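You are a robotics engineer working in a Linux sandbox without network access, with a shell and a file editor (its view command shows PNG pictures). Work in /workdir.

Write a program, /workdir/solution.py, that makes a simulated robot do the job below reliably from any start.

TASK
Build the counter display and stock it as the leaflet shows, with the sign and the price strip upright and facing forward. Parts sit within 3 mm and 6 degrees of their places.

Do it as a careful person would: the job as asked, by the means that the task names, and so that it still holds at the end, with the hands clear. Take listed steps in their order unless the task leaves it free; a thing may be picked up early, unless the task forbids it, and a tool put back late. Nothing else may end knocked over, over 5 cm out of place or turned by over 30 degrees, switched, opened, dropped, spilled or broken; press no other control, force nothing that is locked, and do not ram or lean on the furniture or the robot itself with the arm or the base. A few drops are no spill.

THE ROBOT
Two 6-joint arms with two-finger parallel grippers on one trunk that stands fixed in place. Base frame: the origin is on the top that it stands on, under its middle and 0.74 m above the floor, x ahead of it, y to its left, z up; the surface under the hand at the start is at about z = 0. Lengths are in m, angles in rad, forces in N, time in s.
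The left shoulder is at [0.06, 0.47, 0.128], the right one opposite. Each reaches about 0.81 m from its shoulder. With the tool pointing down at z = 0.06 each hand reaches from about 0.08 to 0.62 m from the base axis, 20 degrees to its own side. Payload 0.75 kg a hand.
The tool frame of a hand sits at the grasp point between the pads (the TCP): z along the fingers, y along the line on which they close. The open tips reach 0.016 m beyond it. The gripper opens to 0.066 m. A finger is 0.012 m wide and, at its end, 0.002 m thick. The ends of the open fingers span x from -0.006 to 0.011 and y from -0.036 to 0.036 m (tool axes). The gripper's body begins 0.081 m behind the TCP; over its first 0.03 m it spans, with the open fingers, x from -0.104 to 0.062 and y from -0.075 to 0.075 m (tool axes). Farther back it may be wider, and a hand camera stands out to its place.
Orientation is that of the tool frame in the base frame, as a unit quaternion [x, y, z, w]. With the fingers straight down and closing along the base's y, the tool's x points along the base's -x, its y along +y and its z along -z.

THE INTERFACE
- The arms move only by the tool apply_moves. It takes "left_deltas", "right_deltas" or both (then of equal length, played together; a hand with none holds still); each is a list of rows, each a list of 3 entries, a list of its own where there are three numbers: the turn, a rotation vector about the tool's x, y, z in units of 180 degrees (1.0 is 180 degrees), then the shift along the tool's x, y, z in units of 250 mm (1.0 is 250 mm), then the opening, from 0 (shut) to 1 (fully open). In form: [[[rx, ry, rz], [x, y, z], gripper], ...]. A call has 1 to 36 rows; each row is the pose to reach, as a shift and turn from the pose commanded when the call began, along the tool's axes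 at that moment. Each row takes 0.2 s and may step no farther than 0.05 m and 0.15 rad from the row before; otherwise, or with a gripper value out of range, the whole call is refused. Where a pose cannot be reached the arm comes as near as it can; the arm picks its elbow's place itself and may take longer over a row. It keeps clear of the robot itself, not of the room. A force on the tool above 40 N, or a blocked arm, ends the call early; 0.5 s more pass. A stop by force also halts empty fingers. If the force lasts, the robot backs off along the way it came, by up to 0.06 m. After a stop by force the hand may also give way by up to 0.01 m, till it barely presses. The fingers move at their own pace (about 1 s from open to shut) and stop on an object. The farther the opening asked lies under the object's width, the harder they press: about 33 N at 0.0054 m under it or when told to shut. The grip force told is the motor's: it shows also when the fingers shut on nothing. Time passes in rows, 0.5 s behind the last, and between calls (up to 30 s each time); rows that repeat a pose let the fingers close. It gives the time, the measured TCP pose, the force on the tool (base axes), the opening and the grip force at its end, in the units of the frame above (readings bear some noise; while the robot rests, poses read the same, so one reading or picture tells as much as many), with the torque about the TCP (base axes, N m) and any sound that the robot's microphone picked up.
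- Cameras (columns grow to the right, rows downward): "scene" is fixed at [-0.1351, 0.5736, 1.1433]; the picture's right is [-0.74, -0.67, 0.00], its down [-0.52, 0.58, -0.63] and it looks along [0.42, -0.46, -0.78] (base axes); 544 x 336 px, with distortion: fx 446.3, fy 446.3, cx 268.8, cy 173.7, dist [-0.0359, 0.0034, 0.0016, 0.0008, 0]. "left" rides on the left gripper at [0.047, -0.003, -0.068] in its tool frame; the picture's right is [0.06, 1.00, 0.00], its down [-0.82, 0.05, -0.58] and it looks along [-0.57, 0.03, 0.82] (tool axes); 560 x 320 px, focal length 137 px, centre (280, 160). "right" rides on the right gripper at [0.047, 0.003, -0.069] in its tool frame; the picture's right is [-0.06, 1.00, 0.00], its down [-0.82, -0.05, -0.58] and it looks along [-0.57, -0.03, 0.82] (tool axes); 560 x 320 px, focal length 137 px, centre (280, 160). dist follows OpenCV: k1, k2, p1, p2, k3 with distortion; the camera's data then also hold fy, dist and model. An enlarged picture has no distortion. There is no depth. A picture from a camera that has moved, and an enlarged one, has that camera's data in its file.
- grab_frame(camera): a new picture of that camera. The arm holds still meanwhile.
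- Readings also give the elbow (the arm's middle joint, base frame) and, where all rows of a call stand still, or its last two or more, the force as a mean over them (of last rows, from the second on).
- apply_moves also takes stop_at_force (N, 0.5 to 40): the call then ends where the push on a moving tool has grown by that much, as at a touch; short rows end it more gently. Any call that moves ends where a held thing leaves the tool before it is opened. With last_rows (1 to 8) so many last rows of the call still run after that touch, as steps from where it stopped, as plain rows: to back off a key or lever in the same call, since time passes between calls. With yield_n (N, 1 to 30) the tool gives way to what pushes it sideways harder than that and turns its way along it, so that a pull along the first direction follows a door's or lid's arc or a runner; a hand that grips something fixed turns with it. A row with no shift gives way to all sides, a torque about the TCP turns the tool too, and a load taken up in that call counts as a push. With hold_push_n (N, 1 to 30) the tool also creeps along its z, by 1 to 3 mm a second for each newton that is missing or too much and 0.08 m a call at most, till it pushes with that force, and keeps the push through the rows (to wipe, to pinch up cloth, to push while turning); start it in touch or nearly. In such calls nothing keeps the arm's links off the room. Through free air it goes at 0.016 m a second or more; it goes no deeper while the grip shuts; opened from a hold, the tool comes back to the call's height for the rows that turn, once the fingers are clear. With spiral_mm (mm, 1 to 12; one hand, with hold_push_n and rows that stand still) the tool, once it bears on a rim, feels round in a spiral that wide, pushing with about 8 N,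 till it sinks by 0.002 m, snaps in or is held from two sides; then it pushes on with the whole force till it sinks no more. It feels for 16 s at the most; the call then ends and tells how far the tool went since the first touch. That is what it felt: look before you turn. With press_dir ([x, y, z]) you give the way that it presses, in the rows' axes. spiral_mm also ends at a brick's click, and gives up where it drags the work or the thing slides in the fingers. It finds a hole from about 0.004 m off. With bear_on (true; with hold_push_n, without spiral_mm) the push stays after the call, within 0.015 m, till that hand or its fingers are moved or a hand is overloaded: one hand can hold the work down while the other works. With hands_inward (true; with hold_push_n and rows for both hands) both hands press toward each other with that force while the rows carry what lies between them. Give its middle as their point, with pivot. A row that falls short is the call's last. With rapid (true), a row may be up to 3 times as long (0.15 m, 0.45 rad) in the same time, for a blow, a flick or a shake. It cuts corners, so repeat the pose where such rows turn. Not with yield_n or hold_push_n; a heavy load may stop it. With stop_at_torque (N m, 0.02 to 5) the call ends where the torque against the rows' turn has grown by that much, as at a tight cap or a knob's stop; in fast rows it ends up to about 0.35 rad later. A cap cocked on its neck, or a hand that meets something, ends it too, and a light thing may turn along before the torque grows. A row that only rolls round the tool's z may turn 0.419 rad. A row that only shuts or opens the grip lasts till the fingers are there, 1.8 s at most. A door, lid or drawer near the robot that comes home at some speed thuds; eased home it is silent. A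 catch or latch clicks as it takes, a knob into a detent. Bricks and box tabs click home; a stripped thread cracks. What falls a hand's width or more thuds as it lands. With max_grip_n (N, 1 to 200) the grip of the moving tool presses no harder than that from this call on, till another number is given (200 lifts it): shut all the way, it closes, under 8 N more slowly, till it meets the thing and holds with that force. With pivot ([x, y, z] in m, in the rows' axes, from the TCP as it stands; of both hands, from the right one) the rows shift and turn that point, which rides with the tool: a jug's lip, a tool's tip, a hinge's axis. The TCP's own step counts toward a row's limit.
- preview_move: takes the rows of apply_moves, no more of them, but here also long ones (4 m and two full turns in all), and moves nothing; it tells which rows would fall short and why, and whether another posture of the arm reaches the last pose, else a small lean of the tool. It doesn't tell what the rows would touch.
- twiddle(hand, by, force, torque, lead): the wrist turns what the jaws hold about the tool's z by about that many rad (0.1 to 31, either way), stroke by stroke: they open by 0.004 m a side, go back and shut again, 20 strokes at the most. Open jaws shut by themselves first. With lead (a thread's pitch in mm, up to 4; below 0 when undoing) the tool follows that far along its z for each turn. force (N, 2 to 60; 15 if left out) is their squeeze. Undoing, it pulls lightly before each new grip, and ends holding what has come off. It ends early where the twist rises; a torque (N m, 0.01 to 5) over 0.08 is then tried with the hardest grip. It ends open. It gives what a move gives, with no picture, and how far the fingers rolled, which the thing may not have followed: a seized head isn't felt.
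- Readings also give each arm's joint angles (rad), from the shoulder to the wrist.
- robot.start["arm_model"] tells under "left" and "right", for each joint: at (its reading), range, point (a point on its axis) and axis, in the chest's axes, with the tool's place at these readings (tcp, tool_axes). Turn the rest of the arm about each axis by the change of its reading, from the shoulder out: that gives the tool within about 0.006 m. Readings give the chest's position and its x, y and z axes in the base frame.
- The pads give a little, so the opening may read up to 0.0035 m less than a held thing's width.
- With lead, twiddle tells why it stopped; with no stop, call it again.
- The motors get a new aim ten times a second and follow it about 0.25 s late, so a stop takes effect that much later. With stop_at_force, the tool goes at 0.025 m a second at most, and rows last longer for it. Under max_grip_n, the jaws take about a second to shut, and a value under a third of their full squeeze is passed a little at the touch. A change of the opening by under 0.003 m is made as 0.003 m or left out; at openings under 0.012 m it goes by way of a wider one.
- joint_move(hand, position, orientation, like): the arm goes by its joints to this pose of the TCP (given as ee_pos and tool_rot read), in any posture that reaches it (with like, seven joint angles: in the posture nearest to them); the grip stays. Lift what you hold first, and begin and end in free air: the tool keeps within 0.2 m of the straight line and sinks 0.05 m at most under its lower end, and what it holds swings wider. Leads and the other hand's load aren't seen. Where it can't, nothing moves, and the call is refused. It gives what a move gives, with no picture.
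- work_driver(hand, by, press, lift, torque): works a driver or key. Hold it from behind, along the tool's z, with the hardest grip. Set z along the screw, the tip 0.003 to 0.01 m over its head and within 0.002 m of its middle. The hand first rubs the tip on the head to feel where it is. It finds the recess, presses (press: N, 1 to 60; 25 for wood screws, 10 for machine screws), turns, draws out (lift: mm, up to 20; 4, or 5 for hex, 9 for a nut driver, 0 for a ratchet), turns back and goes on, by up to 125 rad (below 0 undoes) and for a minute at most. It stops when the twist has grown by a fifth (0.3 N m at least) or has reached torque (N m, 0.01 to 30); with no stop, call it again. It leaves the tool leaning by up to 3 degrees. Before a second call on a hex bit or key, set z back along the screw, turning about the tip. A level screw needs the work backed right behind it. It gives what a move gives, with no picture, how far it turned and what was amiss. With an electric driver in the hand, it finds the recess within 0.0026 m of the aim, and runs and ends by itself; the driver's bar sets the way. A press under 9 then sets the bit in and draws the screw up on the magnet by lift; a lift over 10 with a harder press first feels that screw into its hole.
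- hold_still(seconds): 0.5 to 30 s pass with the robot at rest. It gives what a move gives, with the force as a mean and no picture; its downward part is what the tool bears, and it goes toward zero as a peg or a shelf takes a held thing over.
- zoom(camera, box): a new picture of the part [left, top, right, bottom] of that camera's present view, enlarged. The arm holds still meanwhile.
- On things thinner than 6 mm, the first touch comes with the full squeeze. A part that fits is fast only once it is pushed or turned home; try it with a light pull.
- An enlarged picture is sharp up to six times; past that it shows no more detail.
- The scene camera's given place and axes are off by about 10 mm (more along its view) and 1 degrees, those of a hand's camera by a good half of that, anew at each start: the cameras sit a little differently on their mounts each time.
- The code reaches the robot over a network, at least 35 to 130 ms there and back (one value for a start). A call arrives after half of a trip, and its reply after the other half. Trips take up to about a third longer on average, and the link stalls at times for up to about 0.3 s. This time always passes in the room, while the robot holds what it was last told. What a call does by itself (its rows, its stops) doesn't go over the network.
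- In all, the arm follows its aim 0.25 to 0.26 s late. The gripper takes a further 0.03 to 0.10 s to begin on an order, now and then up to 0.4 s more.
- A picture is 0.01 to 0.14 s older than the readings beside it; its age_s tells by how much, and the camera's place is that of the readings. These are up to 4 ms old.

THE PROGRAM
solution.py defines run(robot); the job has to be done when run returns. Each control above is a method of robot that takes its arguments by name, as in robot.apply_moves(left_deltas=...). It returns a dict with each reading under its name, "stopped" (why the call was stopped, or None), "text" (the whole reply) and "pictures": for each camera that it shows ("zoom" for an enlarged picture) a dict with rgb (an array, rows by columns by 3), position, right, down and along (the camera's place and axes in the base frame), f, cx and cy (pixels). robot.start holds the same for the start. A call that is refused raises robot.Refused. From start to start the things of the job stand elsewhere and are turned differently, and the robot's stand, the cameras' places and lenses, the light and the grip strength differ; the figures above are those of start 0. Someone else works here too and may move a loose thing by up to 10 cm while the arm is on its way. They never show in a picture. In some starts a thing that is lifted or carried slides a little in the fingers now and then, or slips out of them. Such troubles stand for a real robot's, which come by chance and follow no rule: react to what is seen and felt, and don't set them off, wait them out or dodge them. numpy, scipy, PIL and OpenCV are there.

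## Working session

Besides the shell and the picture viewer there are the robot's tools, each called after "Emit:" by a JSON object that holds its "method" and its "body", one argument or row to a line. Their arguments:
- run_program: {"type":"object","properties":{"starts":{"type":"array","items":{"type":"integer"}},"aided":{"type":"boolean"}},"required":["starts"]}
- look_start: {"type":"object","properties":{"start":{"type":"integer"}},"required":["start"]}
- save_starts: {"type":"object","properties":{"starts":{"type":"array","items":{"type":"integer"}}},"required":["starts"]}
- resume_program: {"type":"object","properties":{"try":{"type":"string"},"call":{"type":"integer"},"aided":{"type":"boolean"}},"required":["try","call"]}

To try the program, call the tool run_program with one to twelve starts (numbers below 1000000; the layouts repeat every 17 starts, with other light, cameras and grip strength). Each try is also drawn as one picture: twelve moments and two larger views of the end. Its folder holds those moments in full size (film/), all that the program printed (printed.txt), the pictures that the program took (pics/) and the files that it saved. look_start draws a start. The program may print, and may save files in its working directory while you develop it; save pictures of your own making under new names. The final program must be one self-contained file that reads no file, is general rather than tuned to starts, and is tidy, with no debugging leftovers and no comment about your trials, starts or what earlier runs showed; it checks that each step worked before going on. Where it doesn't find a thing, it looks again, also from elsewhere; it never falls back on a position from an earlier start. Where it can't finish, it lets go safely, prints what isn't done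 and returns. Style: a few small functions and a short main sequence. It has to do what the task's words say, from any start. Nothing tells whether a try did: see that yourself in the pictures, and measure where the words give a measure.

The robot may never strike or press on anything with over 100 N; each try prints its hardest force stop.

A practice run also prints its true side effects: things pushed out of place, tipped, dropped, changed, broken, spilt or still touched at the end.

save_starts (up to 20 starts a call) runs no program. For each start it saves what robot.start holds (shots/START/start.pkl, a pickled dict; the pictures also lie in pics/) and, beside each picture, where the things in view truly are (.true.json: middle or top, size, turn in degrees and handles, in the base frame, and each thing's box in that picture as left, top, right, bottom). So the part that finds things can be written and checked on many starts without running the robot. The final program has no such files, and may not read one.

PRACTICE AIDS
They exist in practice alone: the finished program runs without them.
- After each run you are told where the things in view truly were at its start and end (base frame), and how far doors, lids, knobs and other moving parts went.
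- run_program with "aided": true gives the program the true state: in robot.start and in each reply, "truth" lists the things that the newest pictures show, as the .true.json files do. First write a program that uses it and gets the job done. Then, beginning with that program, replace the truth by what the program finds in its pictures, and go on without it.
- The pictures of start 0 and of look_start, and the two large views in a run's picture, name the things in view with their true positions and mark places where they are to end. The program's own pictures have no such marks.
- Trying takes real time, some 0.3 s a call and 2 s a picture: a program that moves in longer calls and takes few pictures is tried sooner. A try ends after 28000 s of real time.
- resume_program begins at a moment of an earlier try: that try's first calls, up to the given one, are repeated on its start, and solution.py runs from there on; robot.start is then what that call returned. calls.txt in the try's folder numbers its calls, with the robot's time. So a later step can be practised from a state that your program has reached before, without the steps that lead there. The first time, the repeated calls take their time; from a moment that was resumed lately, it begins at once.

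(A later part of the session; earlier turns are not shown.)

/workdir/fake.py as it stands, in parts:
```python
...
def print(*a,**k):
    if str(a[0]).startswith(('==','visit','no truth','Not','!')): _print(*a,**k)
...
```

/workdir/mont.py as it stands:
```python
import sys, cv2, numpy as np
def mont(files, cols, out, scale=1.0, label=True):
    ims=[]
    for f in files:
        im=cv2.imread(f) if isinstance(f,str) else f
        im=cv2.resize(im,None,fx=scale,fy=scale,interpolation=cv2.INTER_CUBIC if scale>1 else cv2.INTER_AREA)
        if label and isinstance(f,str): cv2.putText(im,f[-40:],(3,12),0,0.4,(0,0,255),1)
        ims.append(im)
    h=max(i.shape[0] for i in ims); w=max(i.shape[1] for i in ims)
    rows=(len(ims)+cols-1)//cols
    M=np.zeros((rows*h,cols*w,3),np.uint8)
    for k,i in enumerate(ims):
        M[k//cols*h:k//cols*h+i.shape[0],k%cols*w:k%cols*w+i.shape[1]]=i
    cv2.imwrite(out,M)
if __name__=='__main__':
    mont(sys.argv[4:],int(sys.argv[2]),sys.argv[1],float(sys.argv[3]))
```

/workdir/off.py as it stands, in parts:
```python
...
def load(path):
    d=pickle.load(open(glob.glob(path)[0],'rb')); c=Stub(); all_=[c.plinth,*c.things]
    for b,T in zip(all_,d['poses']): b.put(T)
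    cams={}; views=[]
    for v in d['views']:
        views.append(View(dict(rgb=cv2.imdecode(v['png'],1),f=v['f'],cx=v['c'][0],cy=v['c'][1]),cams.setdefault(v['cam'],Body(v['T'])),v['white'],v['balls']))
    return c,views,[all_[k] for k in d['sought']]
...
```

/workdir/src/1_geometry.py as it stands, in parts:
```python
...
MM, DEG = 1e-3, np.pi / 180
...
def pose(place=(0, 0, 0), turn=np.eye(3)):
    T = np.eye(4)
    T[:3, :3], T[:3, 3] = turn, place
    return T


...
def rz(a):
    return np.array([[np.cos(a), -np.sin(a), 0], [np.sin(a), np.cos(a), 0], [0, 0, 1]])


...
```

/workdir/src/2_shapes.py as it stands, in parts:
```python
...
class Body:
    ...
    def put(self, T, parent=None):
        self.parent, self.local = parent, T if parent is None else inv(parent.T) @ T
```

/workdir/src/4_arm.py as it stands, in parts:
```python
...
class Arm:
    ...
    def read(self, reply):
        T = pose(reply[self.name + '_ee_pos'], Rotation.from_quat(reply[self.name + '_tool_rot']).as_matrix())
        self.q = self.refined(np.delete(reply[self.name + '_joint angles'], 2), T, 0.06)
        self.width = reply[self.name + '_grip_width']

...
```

Emit:
{"method": "run_program", "body": {
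  "starts": [0,2,3,5,7,8,9,11],
  "aided": true
}}

```text
start 0: the program ran to its end; ended at 192 s after 93 calls; force stops 0; side effects: none; picture: runs/015_start0/film.png
truly, at the start (base frame, m): stepped side middle [0.351, 0.211, 0.076], turned 0.0 degrees; stepped side middle [0.421, 0.211, 0.076], turned 0.0 degrees; blue header sign middle [0.491, 0.215, 0.047], turned -90.0 degrees; yellow price strip middle [0.291, 0.215, 0.022], turned -90.0 degrees; white step board middle [0.275, -0.361, 0.007], turned -90.0 degrees; green step board middle [0.356, -0.357, 0.007], turned -86.0 degrees; sealed spray middle [0.597, -0.049, 0.039], turned 31.0 degrees; orange balm jar middle [0.089, -0.102, 0.017], turned 78.0 degrees; sealed spray middle [0.508, -0.115, 0.039], turned -76.0 degrees; teal balm jar middle [0.452, -0.467, 0.017], turned -98.0 degrees; sealed spray middle [0.461, -0.55, 0.039], turned -166.0 degrees; purple balm jar middle [0.468, -0.284, 0.017], turned -47.0 degrees; sealed spray middle [0.184, -0.191, 0.039], turned -44.0 degrees; display plinth middle [0.366, -0.07, 0.01], turned -90.0 degrees; display leaflet middle [0.647, -0.365, 0.133], turned -89.0 degrees
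truly, at the end (base frame, m): stepped side middle [0.351, 0.211, 0.076], turned 0.0 degrees; stepped side middle [0.421, 0.211, 0.076], turned 0.0 degrees; blue header sign middle [0.491, 0.215, 0.047], turned -90.0 degrees; yellow price strip middle [0.291, 0.215, 0.022], turned -90.0 degrees; white step board middle [0.275, -0.361, 0.007], turned -90.0 degrees; green step board middle [0.356, -0.357, 0.007], turned -86.0 degrees; red balm jar middle [0.52, -0.027, 0.017], turned -156.0 degrees; sealed spray middle [0.597, -0.049, 0.039], turned 31.0 degrees; orange balm jar middle [0.089, -0.102, 0.017], turned 78.0 degrees; sealed spray middle [0.508, -0.115, 0.039], turned -76.0 degrees; teal balm jar middle [0.452, -0.467, 0.017], turned -98.0 degrees; sealed spray middle [0.461, -0.55, 0.039], turned -166.0 degrees; purple balm jar middle [0.468, -0.284, 0.017], turned -47.0 degrees; sealed spray middle [0.184, -0.191, 0.039], turned -44.0 degrees; spindle middle [0.486, 0.55, 0.048], turned 90.0 degrees; blue coupling middle [0.361, -0.762, 0.008], turned 90.0 degrees
search 0.47 cal left 0.91 [-8.7 -8.3 2.0 | -1.0 0.3 -0.2]
search 0.42 cal right 0.96 [-20.6 -19.0 -23.4 | 1.7 -1.1 2.8]
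resync [1.5 -1.2 0.4 | 0.1 -0.0 0.0]
search 0.47 cal left 0.85 [2.8 -3.4 -8.5 | 0.7 -1.7 -1.5]
search 0.51 cal left 0.85 [2.1 1.0 -0.1 | -0.5 0.0 0.0]
cal left 0.98 [-0.9 1.8 1.9 | 0.4 -0.2 -0.1]
cal left 0.97 [-1.3 -0.1 -0.0 | 0.0 0.2 0.1]
cal left 0.97 [-0.9 0.0 0.9 | 0.0 0.1 0.0]
cal left 0.86 [0.6 -0.4 -0.3 | -0.1 -0.2 -0.2]
cal left 0.91 [-1.5 1.5 0.2 | 0.2 0.1 0.1]
cal left 0.89 [0.4 2.4 0.3 | 0.4 -0.1 -0.1]
resync [-1.0 1.1 0.1 | -0.0 -0.1 -0.3]
search 0.45 cal right 0.92 [-13.4 -5.4 4.9 | -0.4 -0.1 0.7]
search 0.45 cal right 0.92 [3.7 1.4 -0.4 | -0.3 -1.2 -0.3]
cal right 0.83 [3.3 -3.8 -0.3 | -0.9 -0.3 0.3]
cal right 0.97 [0.8 -0.0 1.3 | 0.0 -0.2 -0.2]
cal right 0.91 [2.1 -2.8 -0.5 | -0.6 -0.4 -0.3]
cal right 0.96 [1.4 -0.7 -2.3 | -0.2 -0.3 -0.2]
cal right 0.82 [0.1 -1.1 -0.9 | -0.3 0.1 -0.1]
cal right 0.91 [-1.3 0.4 0.2 | -0.0 0.2 0.1]
resync [0.7 0.6 1.4 | -0.2 0.3 -0.0]
.
.
.
.
.
.
.
.
.
.
.
.
.
.
.
.
.
.
.
.
.
.
.
.
.
.
.
.
.
.
.
.
.
.
.
.
.
.
.
.
seen [0.8  1.38 2.26 3.02]

start 2: the program ran to its end; ended at 189 s after 94 calls; force stops 0; side effects: none; picture: runs/015_start2/film.png
truly, at the start (base frame, m): stepped side middle [0.301, 0.311, 0.076], turned 0.0 degrees; stepped side middle [0.371, 0.311, 0.076], turned 0.0 degrees; blue header sign middle [0.441, 0.315, 0.047], turned -90.0 degrees; yellow price strip middle [0.241, 0.315, 0.022], turned -90.0 degrees; white step board middle [0.254, -0.292, 0.007], turned -98.0 degrees; green step board middle [0.362, -0.247, 0.007], turned -93.0 degrees; red balm jar middle [0.053, -0.268, 0.017], turned 117.0 degrees; sealed spray middle [0.558, -0.013, 0.039], turned 83.0 degrees; orange balm jar middle [0.36, -0.47, 0.017], turned 11.0 degrees; sealed spray middle [0.429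, -0.397, 0.039], turned 155.0 degrees; teal balm jar middle [0.086, -0.163, 0.017], turned 97.0 degrees; sealed spray middle [0.151, -0.045, 0.039], turned -164.0 degrees; purple balm jar middle [0.451, -0.216, 0.017], turned 5.0 degrees; sealed spray middle [0.481, 0.037, 0.039], turned -147.0 degrees; display plinth middle [0.316, 0.03, 0.01], turned -90.0 degrees; display leaflet middle [0.594, -0.275, 0.133], turned -89.0 degrees
truly, at the end (base frame, m): stepped side middle [0.301, 0.311, 0.076], turned 0.0 degrees; stepped side middle [0.371, 0.311, 0.076], turned 0.0 degrees; blue header sign middle [0.441, 0.315, 0.047], turned -90.0 degrees; yellow price strip middle [0.241, 0.315, 0.022], turned -90.0 degrees; white step board middle [0.254, -0.292, 0.007], turned -98.0 degrees; green step board middle [0.362, -0.247, 0.007], turned -93.0 degrees; red balm jar middle [0.053, -0.268, 0.017], turned 117.0 degrees; sealed spray middle [0.558, -0.013, 0.039], turned 83.0 degrees; orange balm jar middle [0.36, -0.47, 0.017], turned 11.0 degrees; sealed spray middle [0.429, -0.397, 0.039], turned 155.0 degrees; teal balm jar middle [0.086, -0.163, 0.017], turned 97.0 degrees; sealed spray middle [0.151, -0.045, 0.039], turned -164.0 degrees; purple balm jar middle [0.451, -0.216, 0.017], turned 5.0 degrees; sealed spray middle [0.481, 0.037, 0.039], turned -147.0 degrees; blue coupling middle [0.311, -0.662, 0.008], turned 90.0 degrees; black plug middle [0.421, -0.665, 0.007], turned 90.0 degrees
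search 0.47 cal left 0.98 [-8.0 -0.6 2.8 | 0.6 2.8 -1.3]
search 0.41 cal right 0.96 [5.4 13.9 -6.8 | -0.2 -0.2 -3.3]
resync [0.1 -1.8 0.6 | 0.1 -0.1 -0.0]
search 0.49 cal left 0.98 [-2.9 0.5 -0.3 | -0.3 0.1 0.0]
search 0.38 cal left 0.97 [-11.0 -1.1 1.1 | -0.9 -0.2 0.1]
resync [-2.1 -0.4 1.0 | -0.1 -0.1 -0.2]
cal left 0.97 [-2.1 -1.0 1.0 | -0.4 0.4 0.4]
cal left 0.85 [0.7 -0.8 -0.5 | -0.1 -0.0 0.0]
cal left 0.9 [-1.3 2.8 0.0 | 0.5 0.2 -0.2]
cal left 0.98 [-0.8 -1.3 0.1 | 0.1 0.0 0.1]
cal left 0.95 [0.8 0.2 -0.1 | -0.1 -0.1 0.0]
cal left 0.85 [-0.5 0.3 0.8 | 0.1 0.1 0.1]
resync [2.0 0.3 0.3 | -0.0 -0.0 0.0]
resync [1.5 2.1 1.1 | -0.1 0.0 0.2]
search 0.4 cal right 0.96 [-0.6 5.3 3.1 | 0.8 -0.1 0.8]
search 0.46 cal right 0.96 [-1.4 -2.6 4.6 | 0.0 1.3 0.7]
cal right 0.97 [12.1 6.6 4.9 | 0.8 -1.5 -0.5]
resync [0.6 -2.2 -0.8 | -0.1 -0.1 -0.0]
cal right 0.93 [0.4 -5.4 -2.0 | -1.0 -0.1 -0.4]
cal right 0.88 [2.5 0.0 -1.0 | -0.0 -0.3 -0.2]
resync [-1.0 0.4 1.3 | 0.2 -0.0 0.4]
cal right 0.93 [2.5 1.1 1.1 | 0.1 -0.3 -0.1]
cal right 0.96 [-1.9 -0.2 0.1 | -0.2 0.2 0.1]
cal right 0.85 [-1.0 -0.9 -0.5 | -0.1 0.2 0.1]
resync [0.3 0.4 2.9 | -0.2 0.1 0.0]
resync [-1.1 -3.5 0.4 | 0.3 0.4 -0.4]
.
.
.
.
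.
.
.
.
.
.
.
.
.
.
.
.
.
.
.
.
.
.
.
.
.
.
.
.
.
.
.
.
.
.
.
.
.
.
.
.
seen [0.1  1.52 2.17 3.06]

start 3: the program ran to its end; ended at 213 s after 107 calls; force stops 0; side effects: none; picture: runs/015_start3/film.png
truly, at the start (base frame, m): stepped side middle [0.251, 0.361, 0.076], turned 0.0 degrees; stepped side middle [0.321, 0.361, 0.076], turned 0.0 degrees; blue header sign middle [0.391, 0.365, 0.047], turned -90.0 degrees; yellow price strip middle [0.191, 0.365, 0.022], turned -90.0 degrees; white step board middle [0.04, -0.195, 0.007], turned 101.0 degrees; green step board middle [0.256, -0.2, 0.007], turned -88.0 degrees; red balm jar middle [0.389, -0.008, 0.017], turned 35.0 degrees; sealed spray middle [0.396, 0.182, 0.039], turned -56.0 degrees; orange balm jar middle [0.409, 0.061, 0.017], turned 157.0 degrees; sealed spray middle [0.149, -0.137, 0.039], turned 172.0 degrees; teal balm jar middle [0.376, -0.287, 0.017], turned -30.0 degrees; sealed spray middle [0.381, -0.391, 0.039], turned -71.0 degrees; purple balm jar middle [0.249, -0.374, 0.017], turned -151.0 degrees; sealed spray middle [0.171, -0.214, 0.039], turned -34.0 degrees; display plinth middle [0.266, 0.08, 0.01], turned -90.0 degrees; display leaflet middle [0.533, -0.223, 0.133], turned -90.0 degrees
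truly, at the end (base frame, m): stepped side middle [0.251, 0.361, 0.076], turned 0.0 degrees; stepped side middle [0.321, 0.361, 0.076], turned 0.0 degrees; blue header sign middle [0.391, 0.365, 0.047], turned -90.0 degrees; yellow price strip middle [0.191, 0.365, 0.022], turned -90.0 degrees; white step board middle [0.04, -0.195, 0.007], turned 101.0 degrees; green step board middle [0.256, -0.2, 0.007], turned -88.0 degrees; red balm jar middle [0.389, -0.008, 0.017], turned 35.0 degrees; sealed spray middle [0.396, 0.182, 0.039], turned -56.0 degrees; orange balm jar middle [0.409, 0.061, 0.017], turned 157.0 degrees; sealed spray middle [0.149, -0.137, 0.039], turned 172.0 degrees; teal balm jar middle [0.376, -0.287, 0.017], turned -30.0 degrees; sealed spray middle [0.381, -0.391, 0.039], turned -71.0 degrees; purple balm jar middle [0.249, -0.374, 0.017], turned -151.0 degrees; sealed spray middle [0.171, -0.214, 0.039], turned -34.0 degrees; blue coupling middle [0.261, -0.612, 0.008], turned 90.0 degrees; display plinth middle [0.266, 0.08, 0.01], turned -90.0 degrees
search 0.4 cal left 0.64 [-12.0 -7.1 -8.4 | -1.8 1.5 0.5]
search 0.52 cal right 0.98 [4.7 14.4 -1.3 | -0.4 2.6 -0.1]
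resync [2.1 -0.7 0.2 | 0.2 0.2 -0.2]
search 0.34 cal left 0.48 [-31.6 -16.5 -4.6 | -3.2 2.0 1.7]
search 0.33 cal left 0.97 [3.1 10.0 -10.9 | 0.2 -1.4 -1.3]
resync [0.1 -0.3 -1.5 | 0.0 -0.0 -0.1]
search 0.4 cal left 0.83 [-3.1 16.1 3.8 | 1.3 1.3 1.1]
cal left 0.96 [-0.4 26.3 -18.9 | 2.3 -2.8 -0.6]
cal left 0.37 [-1.2 2.3 -16.4 | -0.4 -1.0 -0.4]
cal left 0.33 [17.9 -15.6 -13.4 | -2.5 -2.4 -1.8]
cal left 0.98 [12.1 2.8 -0.1 | -0.1 -1.0 -0.7]
cal left 0.5 [-21.4 -3.3 -3.3 | -2.5 2.4 5.0]
cal left 0.84 [10.4 -14.2 -5.6 | -0.9 -0.9 -0.7]
cal left 0.93 [7.6 -3.3 -0.8 | -0.2 -0.7 -0.7]
cal left 0.97 [0.5 0.7 0.3 | 0.1 -0.1 0.0]
cal left 0.96 [0.8 -0.0 -0.7 | -0.2 -0.2 -0.0]
search 0.29 cal right 0.94 [-5.2 0.1 -3.5 | 0.6 0.6 1.9]
search 0.44 cal right 0.94 [0.3 1.5 -3.7 | 0.5 -0.4 -0.2]
cal right 0.89 [0.7 -1.4 -1.3 | -0.2 -0.3 -0.2]
cal right 0.97 [0.2 -1.9 1.0 | 0.1 -0.1 -0.0]
cal right 0.97 [-0.7 -0.5 0.6 | -0.3 0.2 0.1]
cal right 0.88 [-0.5 -0.3 -1.3 | 0.1 -0.2 0.2]
cal right 0.95 [-0.5 -2.6 -0.4 | -0.4 0.0 0.1]
cal right 0.88 [-0.6 -0.3 0.1 | -0.1 0.0 -0.2]
resync [1.1 -2.3 -0.6 | 0.0 0.2 0.0]
resync [0.7 -1.6 0.4 | 0.1 0.1 0.4]
resync [-1.8 -0.3 -0.2 | 0.0 0.0 -0.0]
.
.
.
.
.
.
.
.
.
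.
.
.
.
.
.
.
.
.
.
.
.
.
.
.
.
.
.
.
.
.
.
.
.
.
.
.
.
.
.
.
seen [0.62 1.02 2.25 2.88]

start 5: the program ran to its end; ended at 223 s after 96 calls; force stops 0; side effects: none; picture: runs/015_start5/film.png
truly, at the start (base frame, m): stepped side middle [0.301, 0.311, 0.076], turned 0.0 degrees; stepped side middle [0.371, 0.311, 0.076], turned 0.0 degrees; blue header sign middle [0.441, 0.315, 0.047], turned -90.0 degrees; yellow price strip middle [0.241, 0.315, 0.022], turned -90.0 degrees; white step board middle [0.228, -0.301, 0.007], turned -77.0 degrees; green step board middle [0.329, -0.25, 0.007], turned -85.0 degrees; red balm jar middle [0.386, -0.446, 0.017], turned 161.0 degrees; sealed spray middle [0.099, 0.021, 0.039], turned 112.0 degrees; orange balm jar middle [0.509, 0.109, 0.017], turned -7.0 degrees; sealed spray middle [0.453, -0.071, 0.039], turned -133.0 degrees; teal balm jar middle [0.128, -0.262, 0.017], turned -40.0 degrees; sealed spray middle [0.487, 0.045, 0.039], turned 16.0 degrees; purple balm jar middle [0.404, -0.266, 0.017], turned -166.0 degrees; sealed spray middle [0.586, 0.052, 0.039], turned -62.0 degrees; display plinth middle [0.316, 0.03, 0.01], turned -90.0 degrees; display leaflet middle [0.549, -0.329, 0.133], turned -88.0 degrees
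truly, at the end (base frame, m): stepped side middle [0.301, 0.311, 0.076], turned 0.0 degrees; stepped side middle [0.371, 0.311, 0.076], turned 0.0 degrees; blue header sign middle [0.441, 0.315, 0.047], turned -90.0 degrees; yellow price strip middle [0.241, 0.315, 0.022], turned -90.0 degrees; white step board middle [0.228, -0.301, 0.007], turned -77.0 degrees; green step board middle [0.329, -0.25, 0.007], turned -85.0 degrees; red balm jar middle [0.386, -0.446, 0.017], turned 161.0 degrees; sealed spray middle [0.099, 0.021, 0.039], turned 112.0 degrees; orange balm jar middle [0.509, 0.109, 0.017], turned -7.0 degrees; sealed spray middle [0.453, -0.071, 0.039], turned -133.0 degrees; teal balm jar middle [0.128, -0.262, 0.017], turned -40.0 degrees; sealed spray middle [0.487, 0.045, 0.039], turned 16.0 degrees; purple balm jar middle [0.404, -0.266, 0.017], turned -166.0 degrees; sealed spray middle [0.586, 0.052, 0.039], turned -62.0 degrees; blue coupling middle [0.311, -0.662, 0.008], turned 90.0 degrees; display plinth middle [0.316, 0.03, 0.01], turned -90.0 degrees
search 0.52 cal left 0.98 [22.2 11.3 14.6 | 3.0 -2.9 -1.5]
search 0.49 cal right 0.83 [32.1 1.8 3.6 | -2.9 -3.6 4.8]
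search 0.48 cal left 0.98 [2.5 0.7 -0.5 | 0.1 -0.4 -0.7]
search 0.45 cal left 0.96 [-1.3 2.7 0.1 | 0.2 0.0 -0.2]
cal left 0.91 [-3.9 -2.7 -0.7 | 0.1 0.5 0.3]
cal left 0.88 [-0.1 1.6 -0.0 | 0.3 0.1 0.0]
cal left 0.93 [2.7 1.6 -0.5 | 0.1 -0.3 -0.1]
cal left 0.98 [-1.3 -0.2 0.0 | -0.1 -0.0 0.0]
cal left 0.96 [-1.0 -0.8 0.3 | -0.2 0.2 0.1]
cal left 0.96 [-0.5 0.3 0.3 | 0.2 0.1 -0.0]
search 0.34 cal right 0.88 [-0.4 -0.7 -7.2 | 0.1 -1.6 -0.9]
search 0.33 cal right 0.83 [-8.0 -1.7 -8.5 | 2.6 -0.1 1.0]
cal right 0.91 [-1.2 -3.1 -0.8 | -0.2 0.3 0.1]
cal right 0.72 [-6.1 -4.8 -0.7 | -0.5 1.3 0.6]
cal right 0.93 [-1.0 0.6 -0.3 | 0.1 0.1 0.1]
cal right 0.89 [6.3 0.6 -1.4 | 0.2 -0.9 -0.3]
cal right 0.81 [-0.8 -0.7 -0.8 | -0.1 0.3 0.1]
cal right 0.92 [-0.9 0.9 1.1 | 0.1 0.1 0.0]
.
.
.
.
.
.
.
.
.
.
.
.
.
.
.
.
.
.
.
.
.
.
.
.
.
.
.
.
.
.
.
.
.
.
.
.
.
.
.
.
seen [0.78 1.35 2.13 2.75]

start 7: the program ran to its end; ended at 181 s after 93 calls; force stops 0; side effects: none; picture: runs/015_start7/film.png
truly, at the start (base frame, m): stepped side middle [0.351, 0.311, 0.076], turned 0.0 degrees; stepped side middle [0.421, 0.311, 0.076], turned 0.0 degrees; blue header sign middle [0.491, 0.315, 0.047], turned -90.0 degrees; yellow price strip middle [0.291, 0.315, 0.022], turned -90.0 degrees; white step board middle [0.137, -0.221, 0.007], turned 65.0 degrees; green step board middle [0.374, -0.309, 0.007], turned -88.0 degrees; red balm jar middle [0.528, -0.024, 0.017], turned 6.0 degrees; sealed spray middle [0.577, 0.051, 0.039], turned -166.0 degrees; orange balm jar middle [0.506, 0.109, 0.017], turned 113.0 degrees; sealed spray middle [0.442, -0.227, 0.039], turned -39.0 degrees; teal balm jar middle [0.455, -0.342, 0.017], turned 174.0 degrees; sealed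 spray middle [0.156, -0.025, 0.039], turned -103.0 degrees; purple balm jar middle [0.489, -0.166, 0.017], turned -21.0 degrees; sealed spray middle [0.455, -0.287, 0.039], turned -20.0 degrees; display plinth middle [0.366, 0.03, 0.01], turned -90.0 degrees; display leaflet middle [0.646, -0.294, 0.133], turned -89.0 degrees
truly, at the end (base frame, m): stepped side middle [0.351, 0.311, 0.076], turned 0.0 degrees; stepped side middle [0.421, 0.311, 0.076], turned 0.0 degrees; blue header sign middle [0.491, 0.315, 0.047], turned -90.0 degrees; yellow price strip middle [0.291, 0.315, 0.022], turned -90.0 degrees; white step board middle [0.137, -0.221, 0.007], turned 65.0 degrees; green step board middle [0.374, -0.309, 0.007], turned -88.0 degrees; red balm jar middle [0.528, -0.024, 0.017], turned 6.0 degrees; sealed spray middle [0.577, 0.051, 0.039], turned -166.0 degrees; orange balm jar middle [0.506, 0.109, 0.017], turned 113.0 degrees; sealed spray middle [0.442, -0.227, 0.039], turned -39.0 degrees; teal balm jar middle [0.455, -0.342, 0.017], turned 174.0 degrees; sealed spray middle [0.156, -0.025, 0.039], turned -103.0 degrees; purple balm jar middle [0.489, -0.166, 0.017], turned -21.0 degrees; sealed spray middle [0.455, -0.287, 0.039], turned -20.0 degrees; blue coupling middle [0.361, -0.662, 0.008], turned 90.0 degrees; black plug middle [0.471, -0.665, 0.007], turned 90.0 degrees
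search 0.53 cal left 0.97 [-9.1 7.6 -0.9 | -0.4 0.7 2.1]
search 0.4 cal right 0.92 [-7.4 -11.5 -15.3 | -0.9 -1.5 2.7]
resync [-1.1 -2.7 0.4 | 0.1 -0.2 -0.0]
search 0.43 cal left 0.95 [1.7 -4.8 -5.1 | -0.1 -0.7 -0.8]
search 0.5 cal left 0.9 [4.3 -3.6 0.6 | -0.8 0.5 0.1]
cal left 0.97 [-1.5 -1.6 -0.3 | -0.1 0.1 0.1]
cal left 0.84 [0.5 -0.7 0.6 | -0.2 -0.0 -0.0]
resync [1.4 -0.2 0.6 | 0.1 0.2 -0.1]
cal left 0.89 [-1.2 -0.6 -0.2 | -0.0 -0.0 -0.0]
cal left 0.98 [0.1 0.7 0.8 | 0.2 -0.1 -0.1]
resync [1.1 1.0 -0.3 | -0.1 -0.0 -0.1]
cal left 0.98 [-0.5 0.8 0.3 | 0.2 -0.0 -0.0]
cal left 0.95 [-0.8 -1.2 -0.3 | -0.1 0.1 0.1]
resync [1.3 1.6 0.5 | 0.0 0.1 -0.5]
search 0.39 cal right 0.75 [-2.9 -8.8 -2.0 | -0.2 -0.5 -1.1]
search 0.45 cal right 0.9 [3.7 6.5 1.8 | -1.1 0.1 0.6]
cal right 0.85 [1.2 -6.1 -1.2 | -1.9 -0.2 0.2]
cal right 0.86 [-0.8 1.9 -0.4 | 0.2 0.2 0.2]
cal right 0.97 [2.1 0.7 -1.2 | -0.2 -0.4 -0.1]
cal right 0.98 [-0.3 -1.3 0.4 | -0.1 0.0 0.0]
resync [0.9 0.2 2.0 | -0.1 -0.1 0.1]
cal right 0.91 [-1.4 -2.2 -0.3 | -0.3 0.4 0.2]
cal right 0.79 [-4.2 3.4 0.9 | 0.6 0.8 0.4]
resync [1.8 -3.9 -1.7 | 0.1 0.1 0.0]
resync [-2.0 -1.1 -1.1 | -0.2 -0.1 0.3]
.
.
.
.
.
.
.
.
.
.
.
.
.
.
.
.
.
.
.
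.
.
.
.
.
.
.
.
.
.
.
.
.
.
.
.
.
.
.
.
.
seen [0.08 1.44 2.28 3.13]

start 8: the program ran to its end; ended at 183 s after 92 calls; force stops 0; side effects: none; picture: runs/015_start8/film.png
truly, at the start (base frame, m): stepped side middle [0.301, 0.361, 0.076], turned 0.0 degrees; stepped side middle [0.371, 0.361, 0.076], turned 0.0 degrees; blue header sign middle [0.441, 0.365, 0.047], turned -90.0 degrees; yellow price strip middle [0.241, 0.365, 0.022], turned -90.0 degrees; white step board middle [0.124, -0.186, 0.007], turned -38.0 degrees; green step board middle [0.291, -0.21, 0.007], turned -92.0 degrees; red balm jar middle [0.26, -0.368, 0.017], turned -171.0 degrees; sealed spray middle [0.575, 0.062, 0.039], turned 120.0 degrees; orange balm jar middle [0.493, 0.018, 0.017], turned -79.0 degrees; sealed spray middle [0.451, 0.14, 0.039], turned -108.0 degrees; teal balm jar middle [0.355, -0.379, 0.017], turned -12.0 degrees; sealed spray middle [0.422, -0.133, 0.039], turned -179.0 degrees; purple balm jar middle [0.141, 0.129, 0.017], turned -138.0 degrees; sealed spray middle [0.452, -0.336, 0.039], turned 27.0 degrees; display plinth middle [0.316, 0.08, 0.01], turned -90.0 degrees; display leaflet middle [0.597, -0.247, 0.133], turned -91.0 degrees
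truly, at the end (base frame, m): stepped side middle [0.301, 0.361, 0.076], turned 0.0 degrees; stepped side middle [0.371, 0.361, 0.076], turned 0.0 degrees; blue header sign middle [0.441, 0.365, 0.047], turned -90.0 degrees; yellow price strip middle [0.241, 0.365, 0.022], turned -90.0 degrees; white step board middle [0.124, -0.186, 0.007], turned -38.0 degrees; green step board middle [0.291, -0.21, 0.007], turned -92.0 degrees; red balm jar middle [0.26, -0.368, 0.017], turned -171.0 degrees; sealed spray middle [0.575, 0.062, 0.039], turned 120.0 degrees; orange balm jar middle [0.493, 0.018, 0.017], turned -79.0 degrees; sealed spray middle [0.451, 0.14, 0.039], turned -108.0 degrees; teal balm jar middle [0.355, -0.379, 0.017], turned -12.0 degrees; sealed spray middle [0.422, -0.133, 0.039], turned -179.0 degrees; purple balm jar middle [0.141, 0.129, 0.017], turned -138.0 degrees; sealed spray middle [0.452, -0.336, 0.039], turned 27.0 degrees; blue coupling middle [0.311, -0.612, 0.008], turned 90.0 degrees; black plug middle [0.421, -0.615, 0.007], turned 90.0 degrees
search 0.37 cal left 0.96 [6.2 2.4 -9.7 | -0.6 -1.0 -0.4]
search 0.47 cal right 0.9 [5.6 -15.0 -20.5 | 1.2 -0.3 3.6]
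search 0.51 cal left 0.84 [5.4 -0.6 -10.2 | 1.0 0.9 -0.2]
search 0.52 cal left 0.89 [-0.3 1.2 0.5 | 0.0 0.1 0.0]
resync [-0.2 -1.3 1.2 | -0.3 0.0 0.0]
cal left 0.98 [2.1 0.0 -0.6 | -0.3 -0.3 -0.3]
cal left 0.89 [-0.4 1.8 0.0 | 0.5 0.1 0.0]
cal left 0.97 [-3.3 2.0 2.6 | 0.3 0.2 0.2]
cal left 0.93 [-1.1 0.9 0.8 | 0.2 0.0 0.1]
cal left 0.96 [-0.6 -0.3 -0.2 | 0.0 0.1 0.1]
cal left 0.97 [0.5 -0.3 -0.1 | -0.0 -0.1 -0.0]
resync [-1.1 0.6 1.0 | -0.1 -0.1 -0.1]
search 0.35 cal right 0.85 [-6.2 1.0 -3.7 | -0.7 -0.5 0.6]
search 0.49 cal right 0.97 [-2.0 -1.4 0.2 | -0.5 -0.1 -0.4]
cal right 0.83 [1.2 -2.7 2.7 | -0.8 -0.2 0.0]
cal right 0.84 [2.7 1.3 -1.2 | 0.2 -0.5 -0.0]
cal right 0.97 [0.2 2.7 1.8 | 0.7 0.4 0.0]
cal right 0.95 [-0.7 2.3 -0.8 | 0.6 -0.1 -0.3]
cal right 0.95 [1.2 -0.4 -0.9 | -0.1 -0.2 -0.2]
cal right 0.97 [-0.3 2.1 1.9 | 0.4 0.0 -0.1]
.
.
.
.
.
.
.
.
.
.
.
.
.
.
.
.
.
.
.
.
.
.
.
.
.
.
.
.
.
.
.
.
.
.
.
.
.
.
.
.
seen [0.25 1.42 2.22 2.86]

start 9: the program ran to its end; ended at 181 s after 91 calls; force stops 0; side effects: none; picture: runs/015_start9/film.png
truly, at the start (base frame, m): stepped side middle [0.351, 0.261, 0.076], turned 0.0 degrees; stepped side middle [0.421, 0.261, 0.076], turned 0.0 degrees; blue header sign middle [0.491, 0.265, 0.047], turned -90.0 degrees; yellow price strip middle [0.291, 0.265, 0.022], turned -90.0 degrees; white step board middle [0.161, -0.248, 0.007], turned -81.0 degrees; green step board middle [0.349, -0.309, 0.007], turned -88.0 degrees; red balm jar middle [0.431, -0.349, 0.017], turned 49.0 degrees; sealed spray middle [0.235, 0.108, 0.039], turned 70.0 degrees; orange balm jar middle [0.483, -0.084, 0.017], turned -64.0 degrees; sealed spray middle [0.253, -0.195, 0.039], turned -111.0 degrees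; teal balm jar middle [0.428, -0.265, 0.017], turned -175.0 degrees; sealed spray middle [0.583, -0.048, 0.039], turned 110.0 degrees; purple balm jar middle [0.495, 0.043, 0.017], turned 90.0 degrees; sealed spray middle [0.495, -0.266, 0.039], turned 52.0 degrees; display plinth middle [0.366, -0.02, 0.01], turned -90.0 degrees; display leaflet middle [0.637, -0.32, 0.133], turned -90.0 degrees
truly, at the end (base frame, m): stepped side middle [0.351, 0.261, 0.076], turned 0.0 degrees; stepped side middle [0.421, 0.261, 0.076], turned 0.0 degrees; blue header sign middle [0.491, 0.265, 0.047], turned -90.0 degrees; yellow price strip middle [0.291, 0.265, 0.022], turned -90.0 degrees; white step board middle [0.161, -0.248, 0.007], turned -81.0 degrees; green step board middle [0.349, -0.309, 0.007], turned -88.0 degrees; red balm jar middle [0.431, -0.349, 0.017], turned 49.0 degrees; sealed spray middle [0.235, 0.108, 0.039], turned 70.0 degrees; orange balm jar middle [0.483, -0.084, 0.017], turned -64.0 degrees; sealed spray middle [0.253, -0.195, 0.039], turned -111.0 degrees; teal balm jar middle [0.428, -0.265, 0.017], turned -175.0 degrees; sealed spray middle [0.583, -0.048, 0.039], turned 110.0 degrees; purple balm jar middle [0.495, 0.043, 0.017], turned 90.0 degrees; sealed spray middle [0.495, -0.266, 0.039], turned 52.0 degrees; blue coupling middle [0.361, -0.712, 0.008], turned 90.0 degrees; display plinth middle [0.366, -0.02, 0.01], turned -90.0 degrees
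search 0.53 cal left 0.93 [-6.6 -15.4 -2.6 | -4.3 0.2 1.2]
search 0.37 cal right 0.88 [4.9 -11.3 -19.1 | 1.0 -1.6 1.4]
search 0.4 cal left 0.92 [-8.8 3.8 -4.0 | -0.8 1.3 0.4]
search 0.5 cal left 0.9 [0.1 4.6 0.4 | 1.7 -0.2 -0.1]
cal left 0.97 [0.9 6.1 1.9 | 1.1 -0.1 0.2]
cal left 0.94 [-0.9 -1.2 -1.5 | 0.0 0.0 0.1]
cal left 0.84 [0.4 0.3 0.2 | -0.2 -0.1 -0.2]
cal left 0.86 [0.4 -1.1 -0.2 | -0.2 -0.2 -0.1]
cal left 0.91 [1.5 0.2 0.6 | 0.1 -0.1 0.1]
cal left 0.97 [-2.4 -2.3 0.1 | -0.5 0.5 0.0]
search 0.44 cal right 0.87 [8.0 14.7 8.8 | 2.7 1.6 -0.3]
search 0.33 cal right 0.84 [-4.6 -3.6 -11.5 | -0.5 0.4 0.0]
cal right 0.84 [0.3 1.6 -0.7 | 0.3 0.3 0.6]
cal right 0.86 [8.3 4.8 -2.5 | 1.6 -1.6 -0.0]
cal right 0.97 [4.6 -1.5 0.0 | -0.4 -0.9 -0.0]
cal right 0.87 [5.1 -3.4 -0.1 | -0.8 -1.0 -0.1]
cal right 0.81 [-0.5 -0.9 -1.1 | -0.7 -0.4 0.2]
cal right 0.98 [2.8 -5.8 -1.4 | -0.9 -0.6 -0.3]
resync [1.8 -1.8 -0.5 | 0.3 0.3 0.0]
resync [-1.1 1.3 1.9 | -0.3 -0.2 0.1]
resync [-0.8 0.1 1.6 | -0.0 0.0 -0.0]
.
.
.
.
.
.
.
.
.
.
.
.
.
.
.
.
.
.
.
.
.
.
.
.
.
.
.
.
.
.
.
.
.
.
.
.
.
.
.
.
seen [0.7  1.08 2.14 2.77]

start 11: the program ran to its end; ended at 173 s after 92 calls; force stops 0; side effects: none; picture: runs/015_start11/film.png
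truly, at the start (base frame, m): stepped side middle [0.301, 0.361, 0.076], turned 0.0 degrees; stepped side middle [0.371, 0.361, 0.076], turned 0.0 degrees; blue header sign middle [0.441, 0.365, 0.047], turned -90.0 degrees; yellow price strip middle [0.241, 0.365, 0.022], turned -90.0 degrees; white step board middle [0.138, -0.185, 0.007], turned -127.0 degrees; green step board middle [0.306, -0.2, 0.007], turned -88.0 degrees; red balm jar middle [0.405, -0.127, 0.017], turned 107.0 degrees; sealed spray middle [0.376, -0.206, 0.039], turned -143.0 degrees; orange balm jar middle [0.101, 0.066, 0.017], turned 148.0 degrees; sealed spray middle [0.509, 0.174, 0.039], turned 100.0 degrees; teal balm jar middle [0.377, -0.28, 0.017], turned 174.0 degrees; sealed spray middle [0.473, 0.105, 0.039], turned -152.0 degrees; purple balm jar middle [0.215, -0.348, 0.017], turned -74.0 degrees; sealed spray middle [0.43, -0.245, 0.039], turned 89.0 degrees; display plinth middle [0.316, 0.08, 0.01], turned -90.0 degrees; display leaflet middle [0.559, -0.206, 0.133], turned -90.0 degrees
truly, at the end (base frame, m): stepped side middle [0.301, 0.361, 0.076], turned 0.0 degrees; stepped side middle [0.371, 0.361, 0.076], turned 0.0 degrees; blue header sign middle [0.441, 0.365, 0.047], turned -90.0 degrees; yellow price strip middle [0.241, 0.365, 0.022], turned -90.0 degrees; white step board middle [0.138, -0.185, 0.007], turned -127.0 degrees; green step board middle [0.306, -0.2, 0.007], turned -88.0 degrees; red balm jar middle [0.405, -0.127, 0.017], turned 107.0 degrees; sealed spray middle [0.376, -0.206, 0.039], turned -143.0 degrees; orange balm jar middle [0.101, 0.066, 0.017], turned 148.0 degrees; sealed spray middle [0.509, 0.174, 0.039], turned 100.0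 degrees; teal balm jar middle [0.377, -0.28, 0.017], turned 174.0 degrees; sealed spray middle [0.473, 0.105, 0.039], turned -152.0 degrees; purple balm jar middle [0.215, -0.348, 0.017], turned -74.0 degrees; sealed spray middle [0.43, -0.245, 0.039], turned 89.0 degrees; blue coupling middle [0.311, -0.612, 0.008], turned 90.0 degrees; press leaflet middle [0.587, 0.72, 0.133], turned -90.0 degrees
search 0.38 cal left 0.72 [-6.9 -3.2 -23.4 | -2.5 1.2 1.1]
search 0.48 cal right 0.91 [-0.3 18.4 14.3 | -3.2 0.6 -4.7]
search 0.4 cal left 0.97 [10.9 5.7 5.2 | -1.1 -0.6 -2.9]
search 0.49 cal left 0.87 [6.8 7.0 5.4 | 1.5 0.1 0.3]
cal left 0.96 [5.4 -6.3 -0.0 | 0.4 -0.6 0.5]
cal left 0.52 [2.7 -24.2 -31.1 | -4.7 1.8 0.2]
cal left 0.58 [7.8 19.1 -8.2 | 2.0 -1.6 1.4]
cal left 0.96 [36.5 -4.0 1.7 | 0.1 -3.5 -1.8]
cal left 0.95 [18.9 -2.1 3.4 | -0.5 -1.2 -0.7]
cal left 0.86 [10.8 -9.7 -5.2 | -1.5 -1.6 -0.4]
search 0.34 cal right 0.87 [10.7 -8.9 -2.2 | 0.1 -0.0 -4.1]
search 0.3 cal right 0.78 [-18.7 -2.9 8.4 | 1.0 0.3 0.5]
cal right 0.97 [10.5 -0.0 2.1 | 0.6 -0.8 -0.3]
cal right 0.95 [1.8 -2.7 -0.4 | -0.2 -0.2 -0.0]
cal right 0.86 [1.4 -1.8 -1.3 | -0.2 -0.2 -0.1]
cal right 0.87 [1.5 2.1 2.0 | 0.6 -0.2 0.1]
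cal right 0.84 [-2.1 -0.8 0.0 | -0.2 0.3 0.3]
cal right 0.95 [-0.1 -0.2 0.1 | 0.3 0.0 0.1]
resync [1.7 0.3 -0.4 | -0.2 0.3 0.0]
.
.
.
.
.
.
.
.
.
.
.
.
.
.
.
.
.
.
.
.
.
.
.
.
.
.
.
.
.
.
.
.
.
.
.
.
.
.
.
.
seen [0.74 1.43 2.12 2.83]
```

```bash
cd /workdir; ls runs/015_start3/pics | grep png | tr '\n' ' '; echo; ls runs/015_start11/pics | grep png | tr '\n' ' '; python3 - <<'E'
import cv2,numpy as np,glob
a=sorted(glob.glob('runs/015_start3/pics/*left.png')); b=sorted(glob.glob('runs/015_start11/pics/*left.png'))
print(a[:10],b[:8])
ims=[cv2.imread(p) for p in [a[1],a[2],a[6],a[7],a[9],b[1],b[5],b[6],b[7]]]
cv2.imwrite('tmp/a.png',np.vstack([np.hstack(ims[k:k+3]) for k in (0,3,6)]))
E
```

```text
000_left.png 000_right.png 000_scene.png 001_left.png 002_right.png 010_left.png 014_left.png 017_left.png 021_left.png 026_left.png 029_left.png 034_left.png 038_left.png 042_left.png 047_left.png 051_left.png 054_left.png 062_right.png 066_right.png 069_right.png 073_right.png 077_right.png 080_right.png 084_right.png 089_right.png 093_right.png 096_right.png 101_right.png 104_right.png 109_right.png 112_right.png 118_left.png 122_left.png 125_left.png 128_left.png 
000_left.png 000_right.png 000_scene.png 001_left.png 002_right.png 011_left.png 014_left.png 018_left.png 022_left.png 026_left.png 030_left.png 034_left.png 040_left.png 047_right.png 051_right.png 055_right.png 058_right.png 063_right.png 067_right.png 071_right.png 075_right.png 080_right.png 084_right.png 087_right.png 091_right.png 094_right.png 098_right.png 105_left.png 109_left.png 112_left.png 116_left.png ['runs/015_start3/pics/000_left.png', 'runs/015_start3/pics/001_left.png', 'runs/015_start3/pics/010_left.png', 'runs/015_start3/pics/014_left.png', 'runs/015_start3/pics/017_left.png', 'runs/015_start3/pics/021_left.png',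 'runs/015_start3/pics/026_left.png', 'runs/015_start3/pics/029_left.png', 'runs/015_start3/pics/034_left.png', 'runs/015_start3/pics/038_left.png'] ['runs/015_start11/pics/000_left.png', 'runs/015_start11/pics/001_left.png', 'runs/015_start11/pics/011_left.png', 'runs/015_start11/pics/014_left.png', 'runs/015_start11/pics/018_left.png', 'runs/015_start11/pics/022_left.png', 'runs/015_start11/pics/026_left.png', 'runs/015_start11/pics/030_left.png']
```

View /workdir/tmp/a.png

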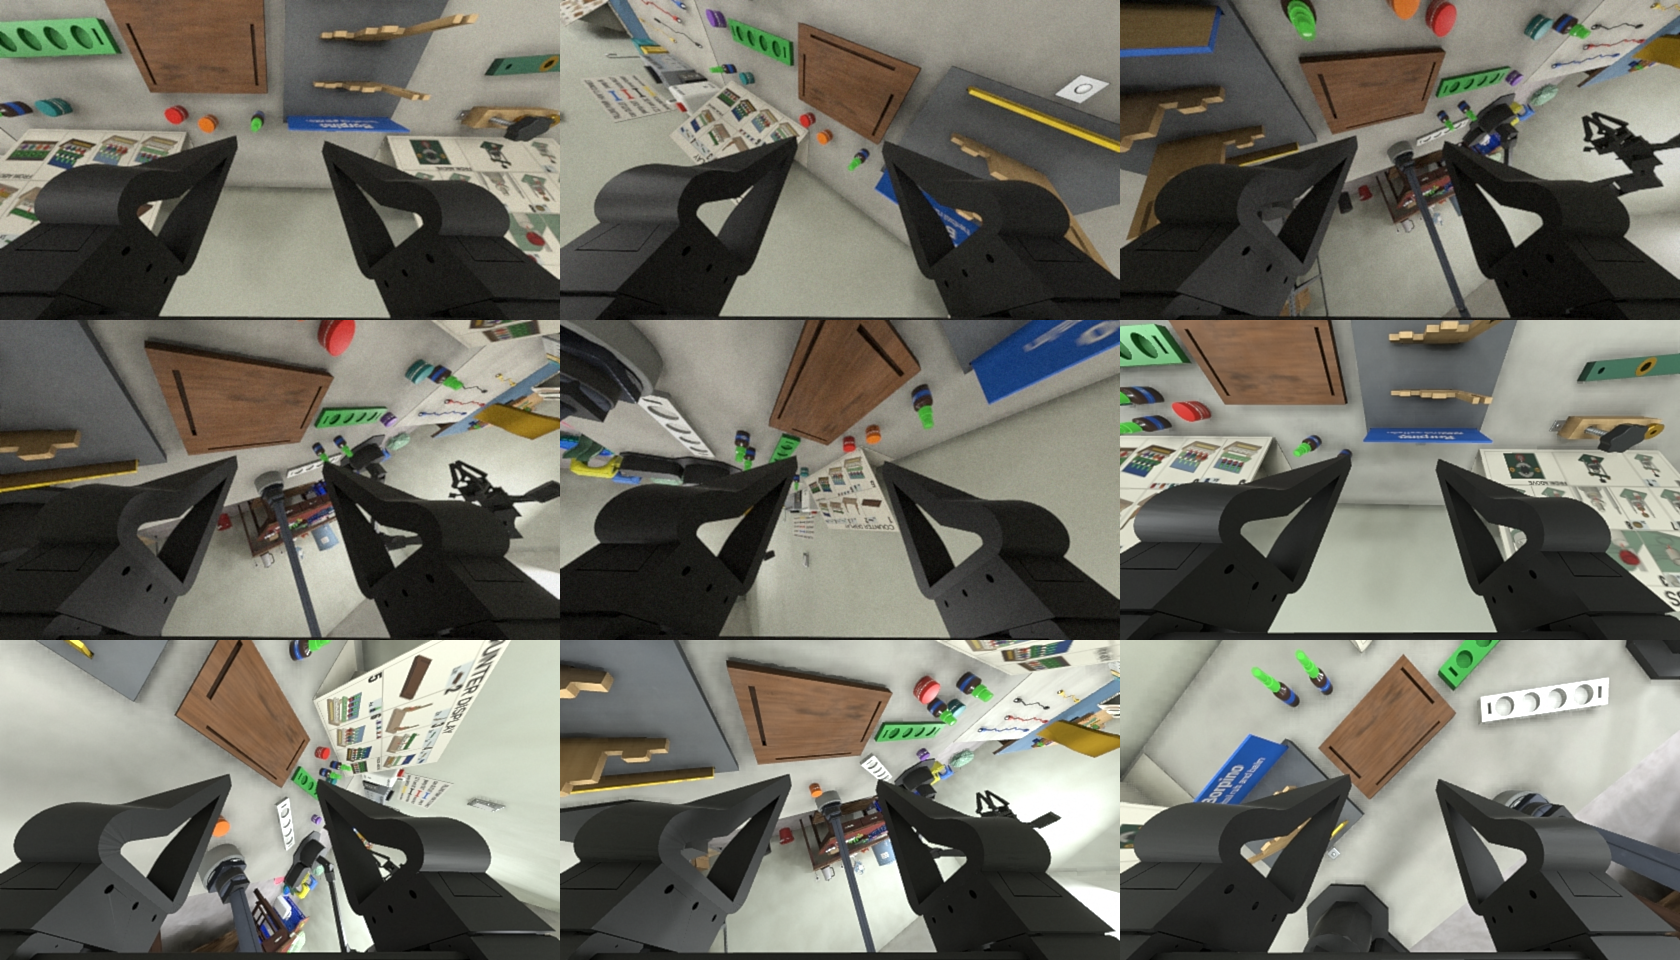

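```bash
cd /workdir; cat >> off.py <<'E'
def load_survey(path):
    d=pickle.load(open(glob.glob(path)[0],'rb')); c,views,_=load(path)
    for t in c.things: t.put(None)
    c.truth=d['truth']; c.bases=d['base']
    P=[t for t in c.truth if t['name']=='display plinth'][0]
    c.W=c.plinth.T @ inv(pose((*P['centre'][:2], 0), rz((P['yaw'] + 90) * DEG)))
    return c,views
E
python3 - <<'E'
exec(open('off.py').read())
c,views=load_survey('runs/015_start0/survey.pkl')
ims=[v.rgb[...,::-1] for v in views[:9]]
cv2.imwrite('tmp/a.png',np.vstack([np.hstack(ims[k:k+3]) for k in (0,3,6)]))
L=[t for t in c.truth if 'leaflet' in t['name']]; print(L)
E
```

```text
[{'name': 'display leaflet', 'centre': [0.647, -0.365, 0.133], 'size': [0.42, 0.193, 0.265], 'yaw': -89.0, 'tilt': 0, 'foot_top_z': [0.0, 0.265]}]
```

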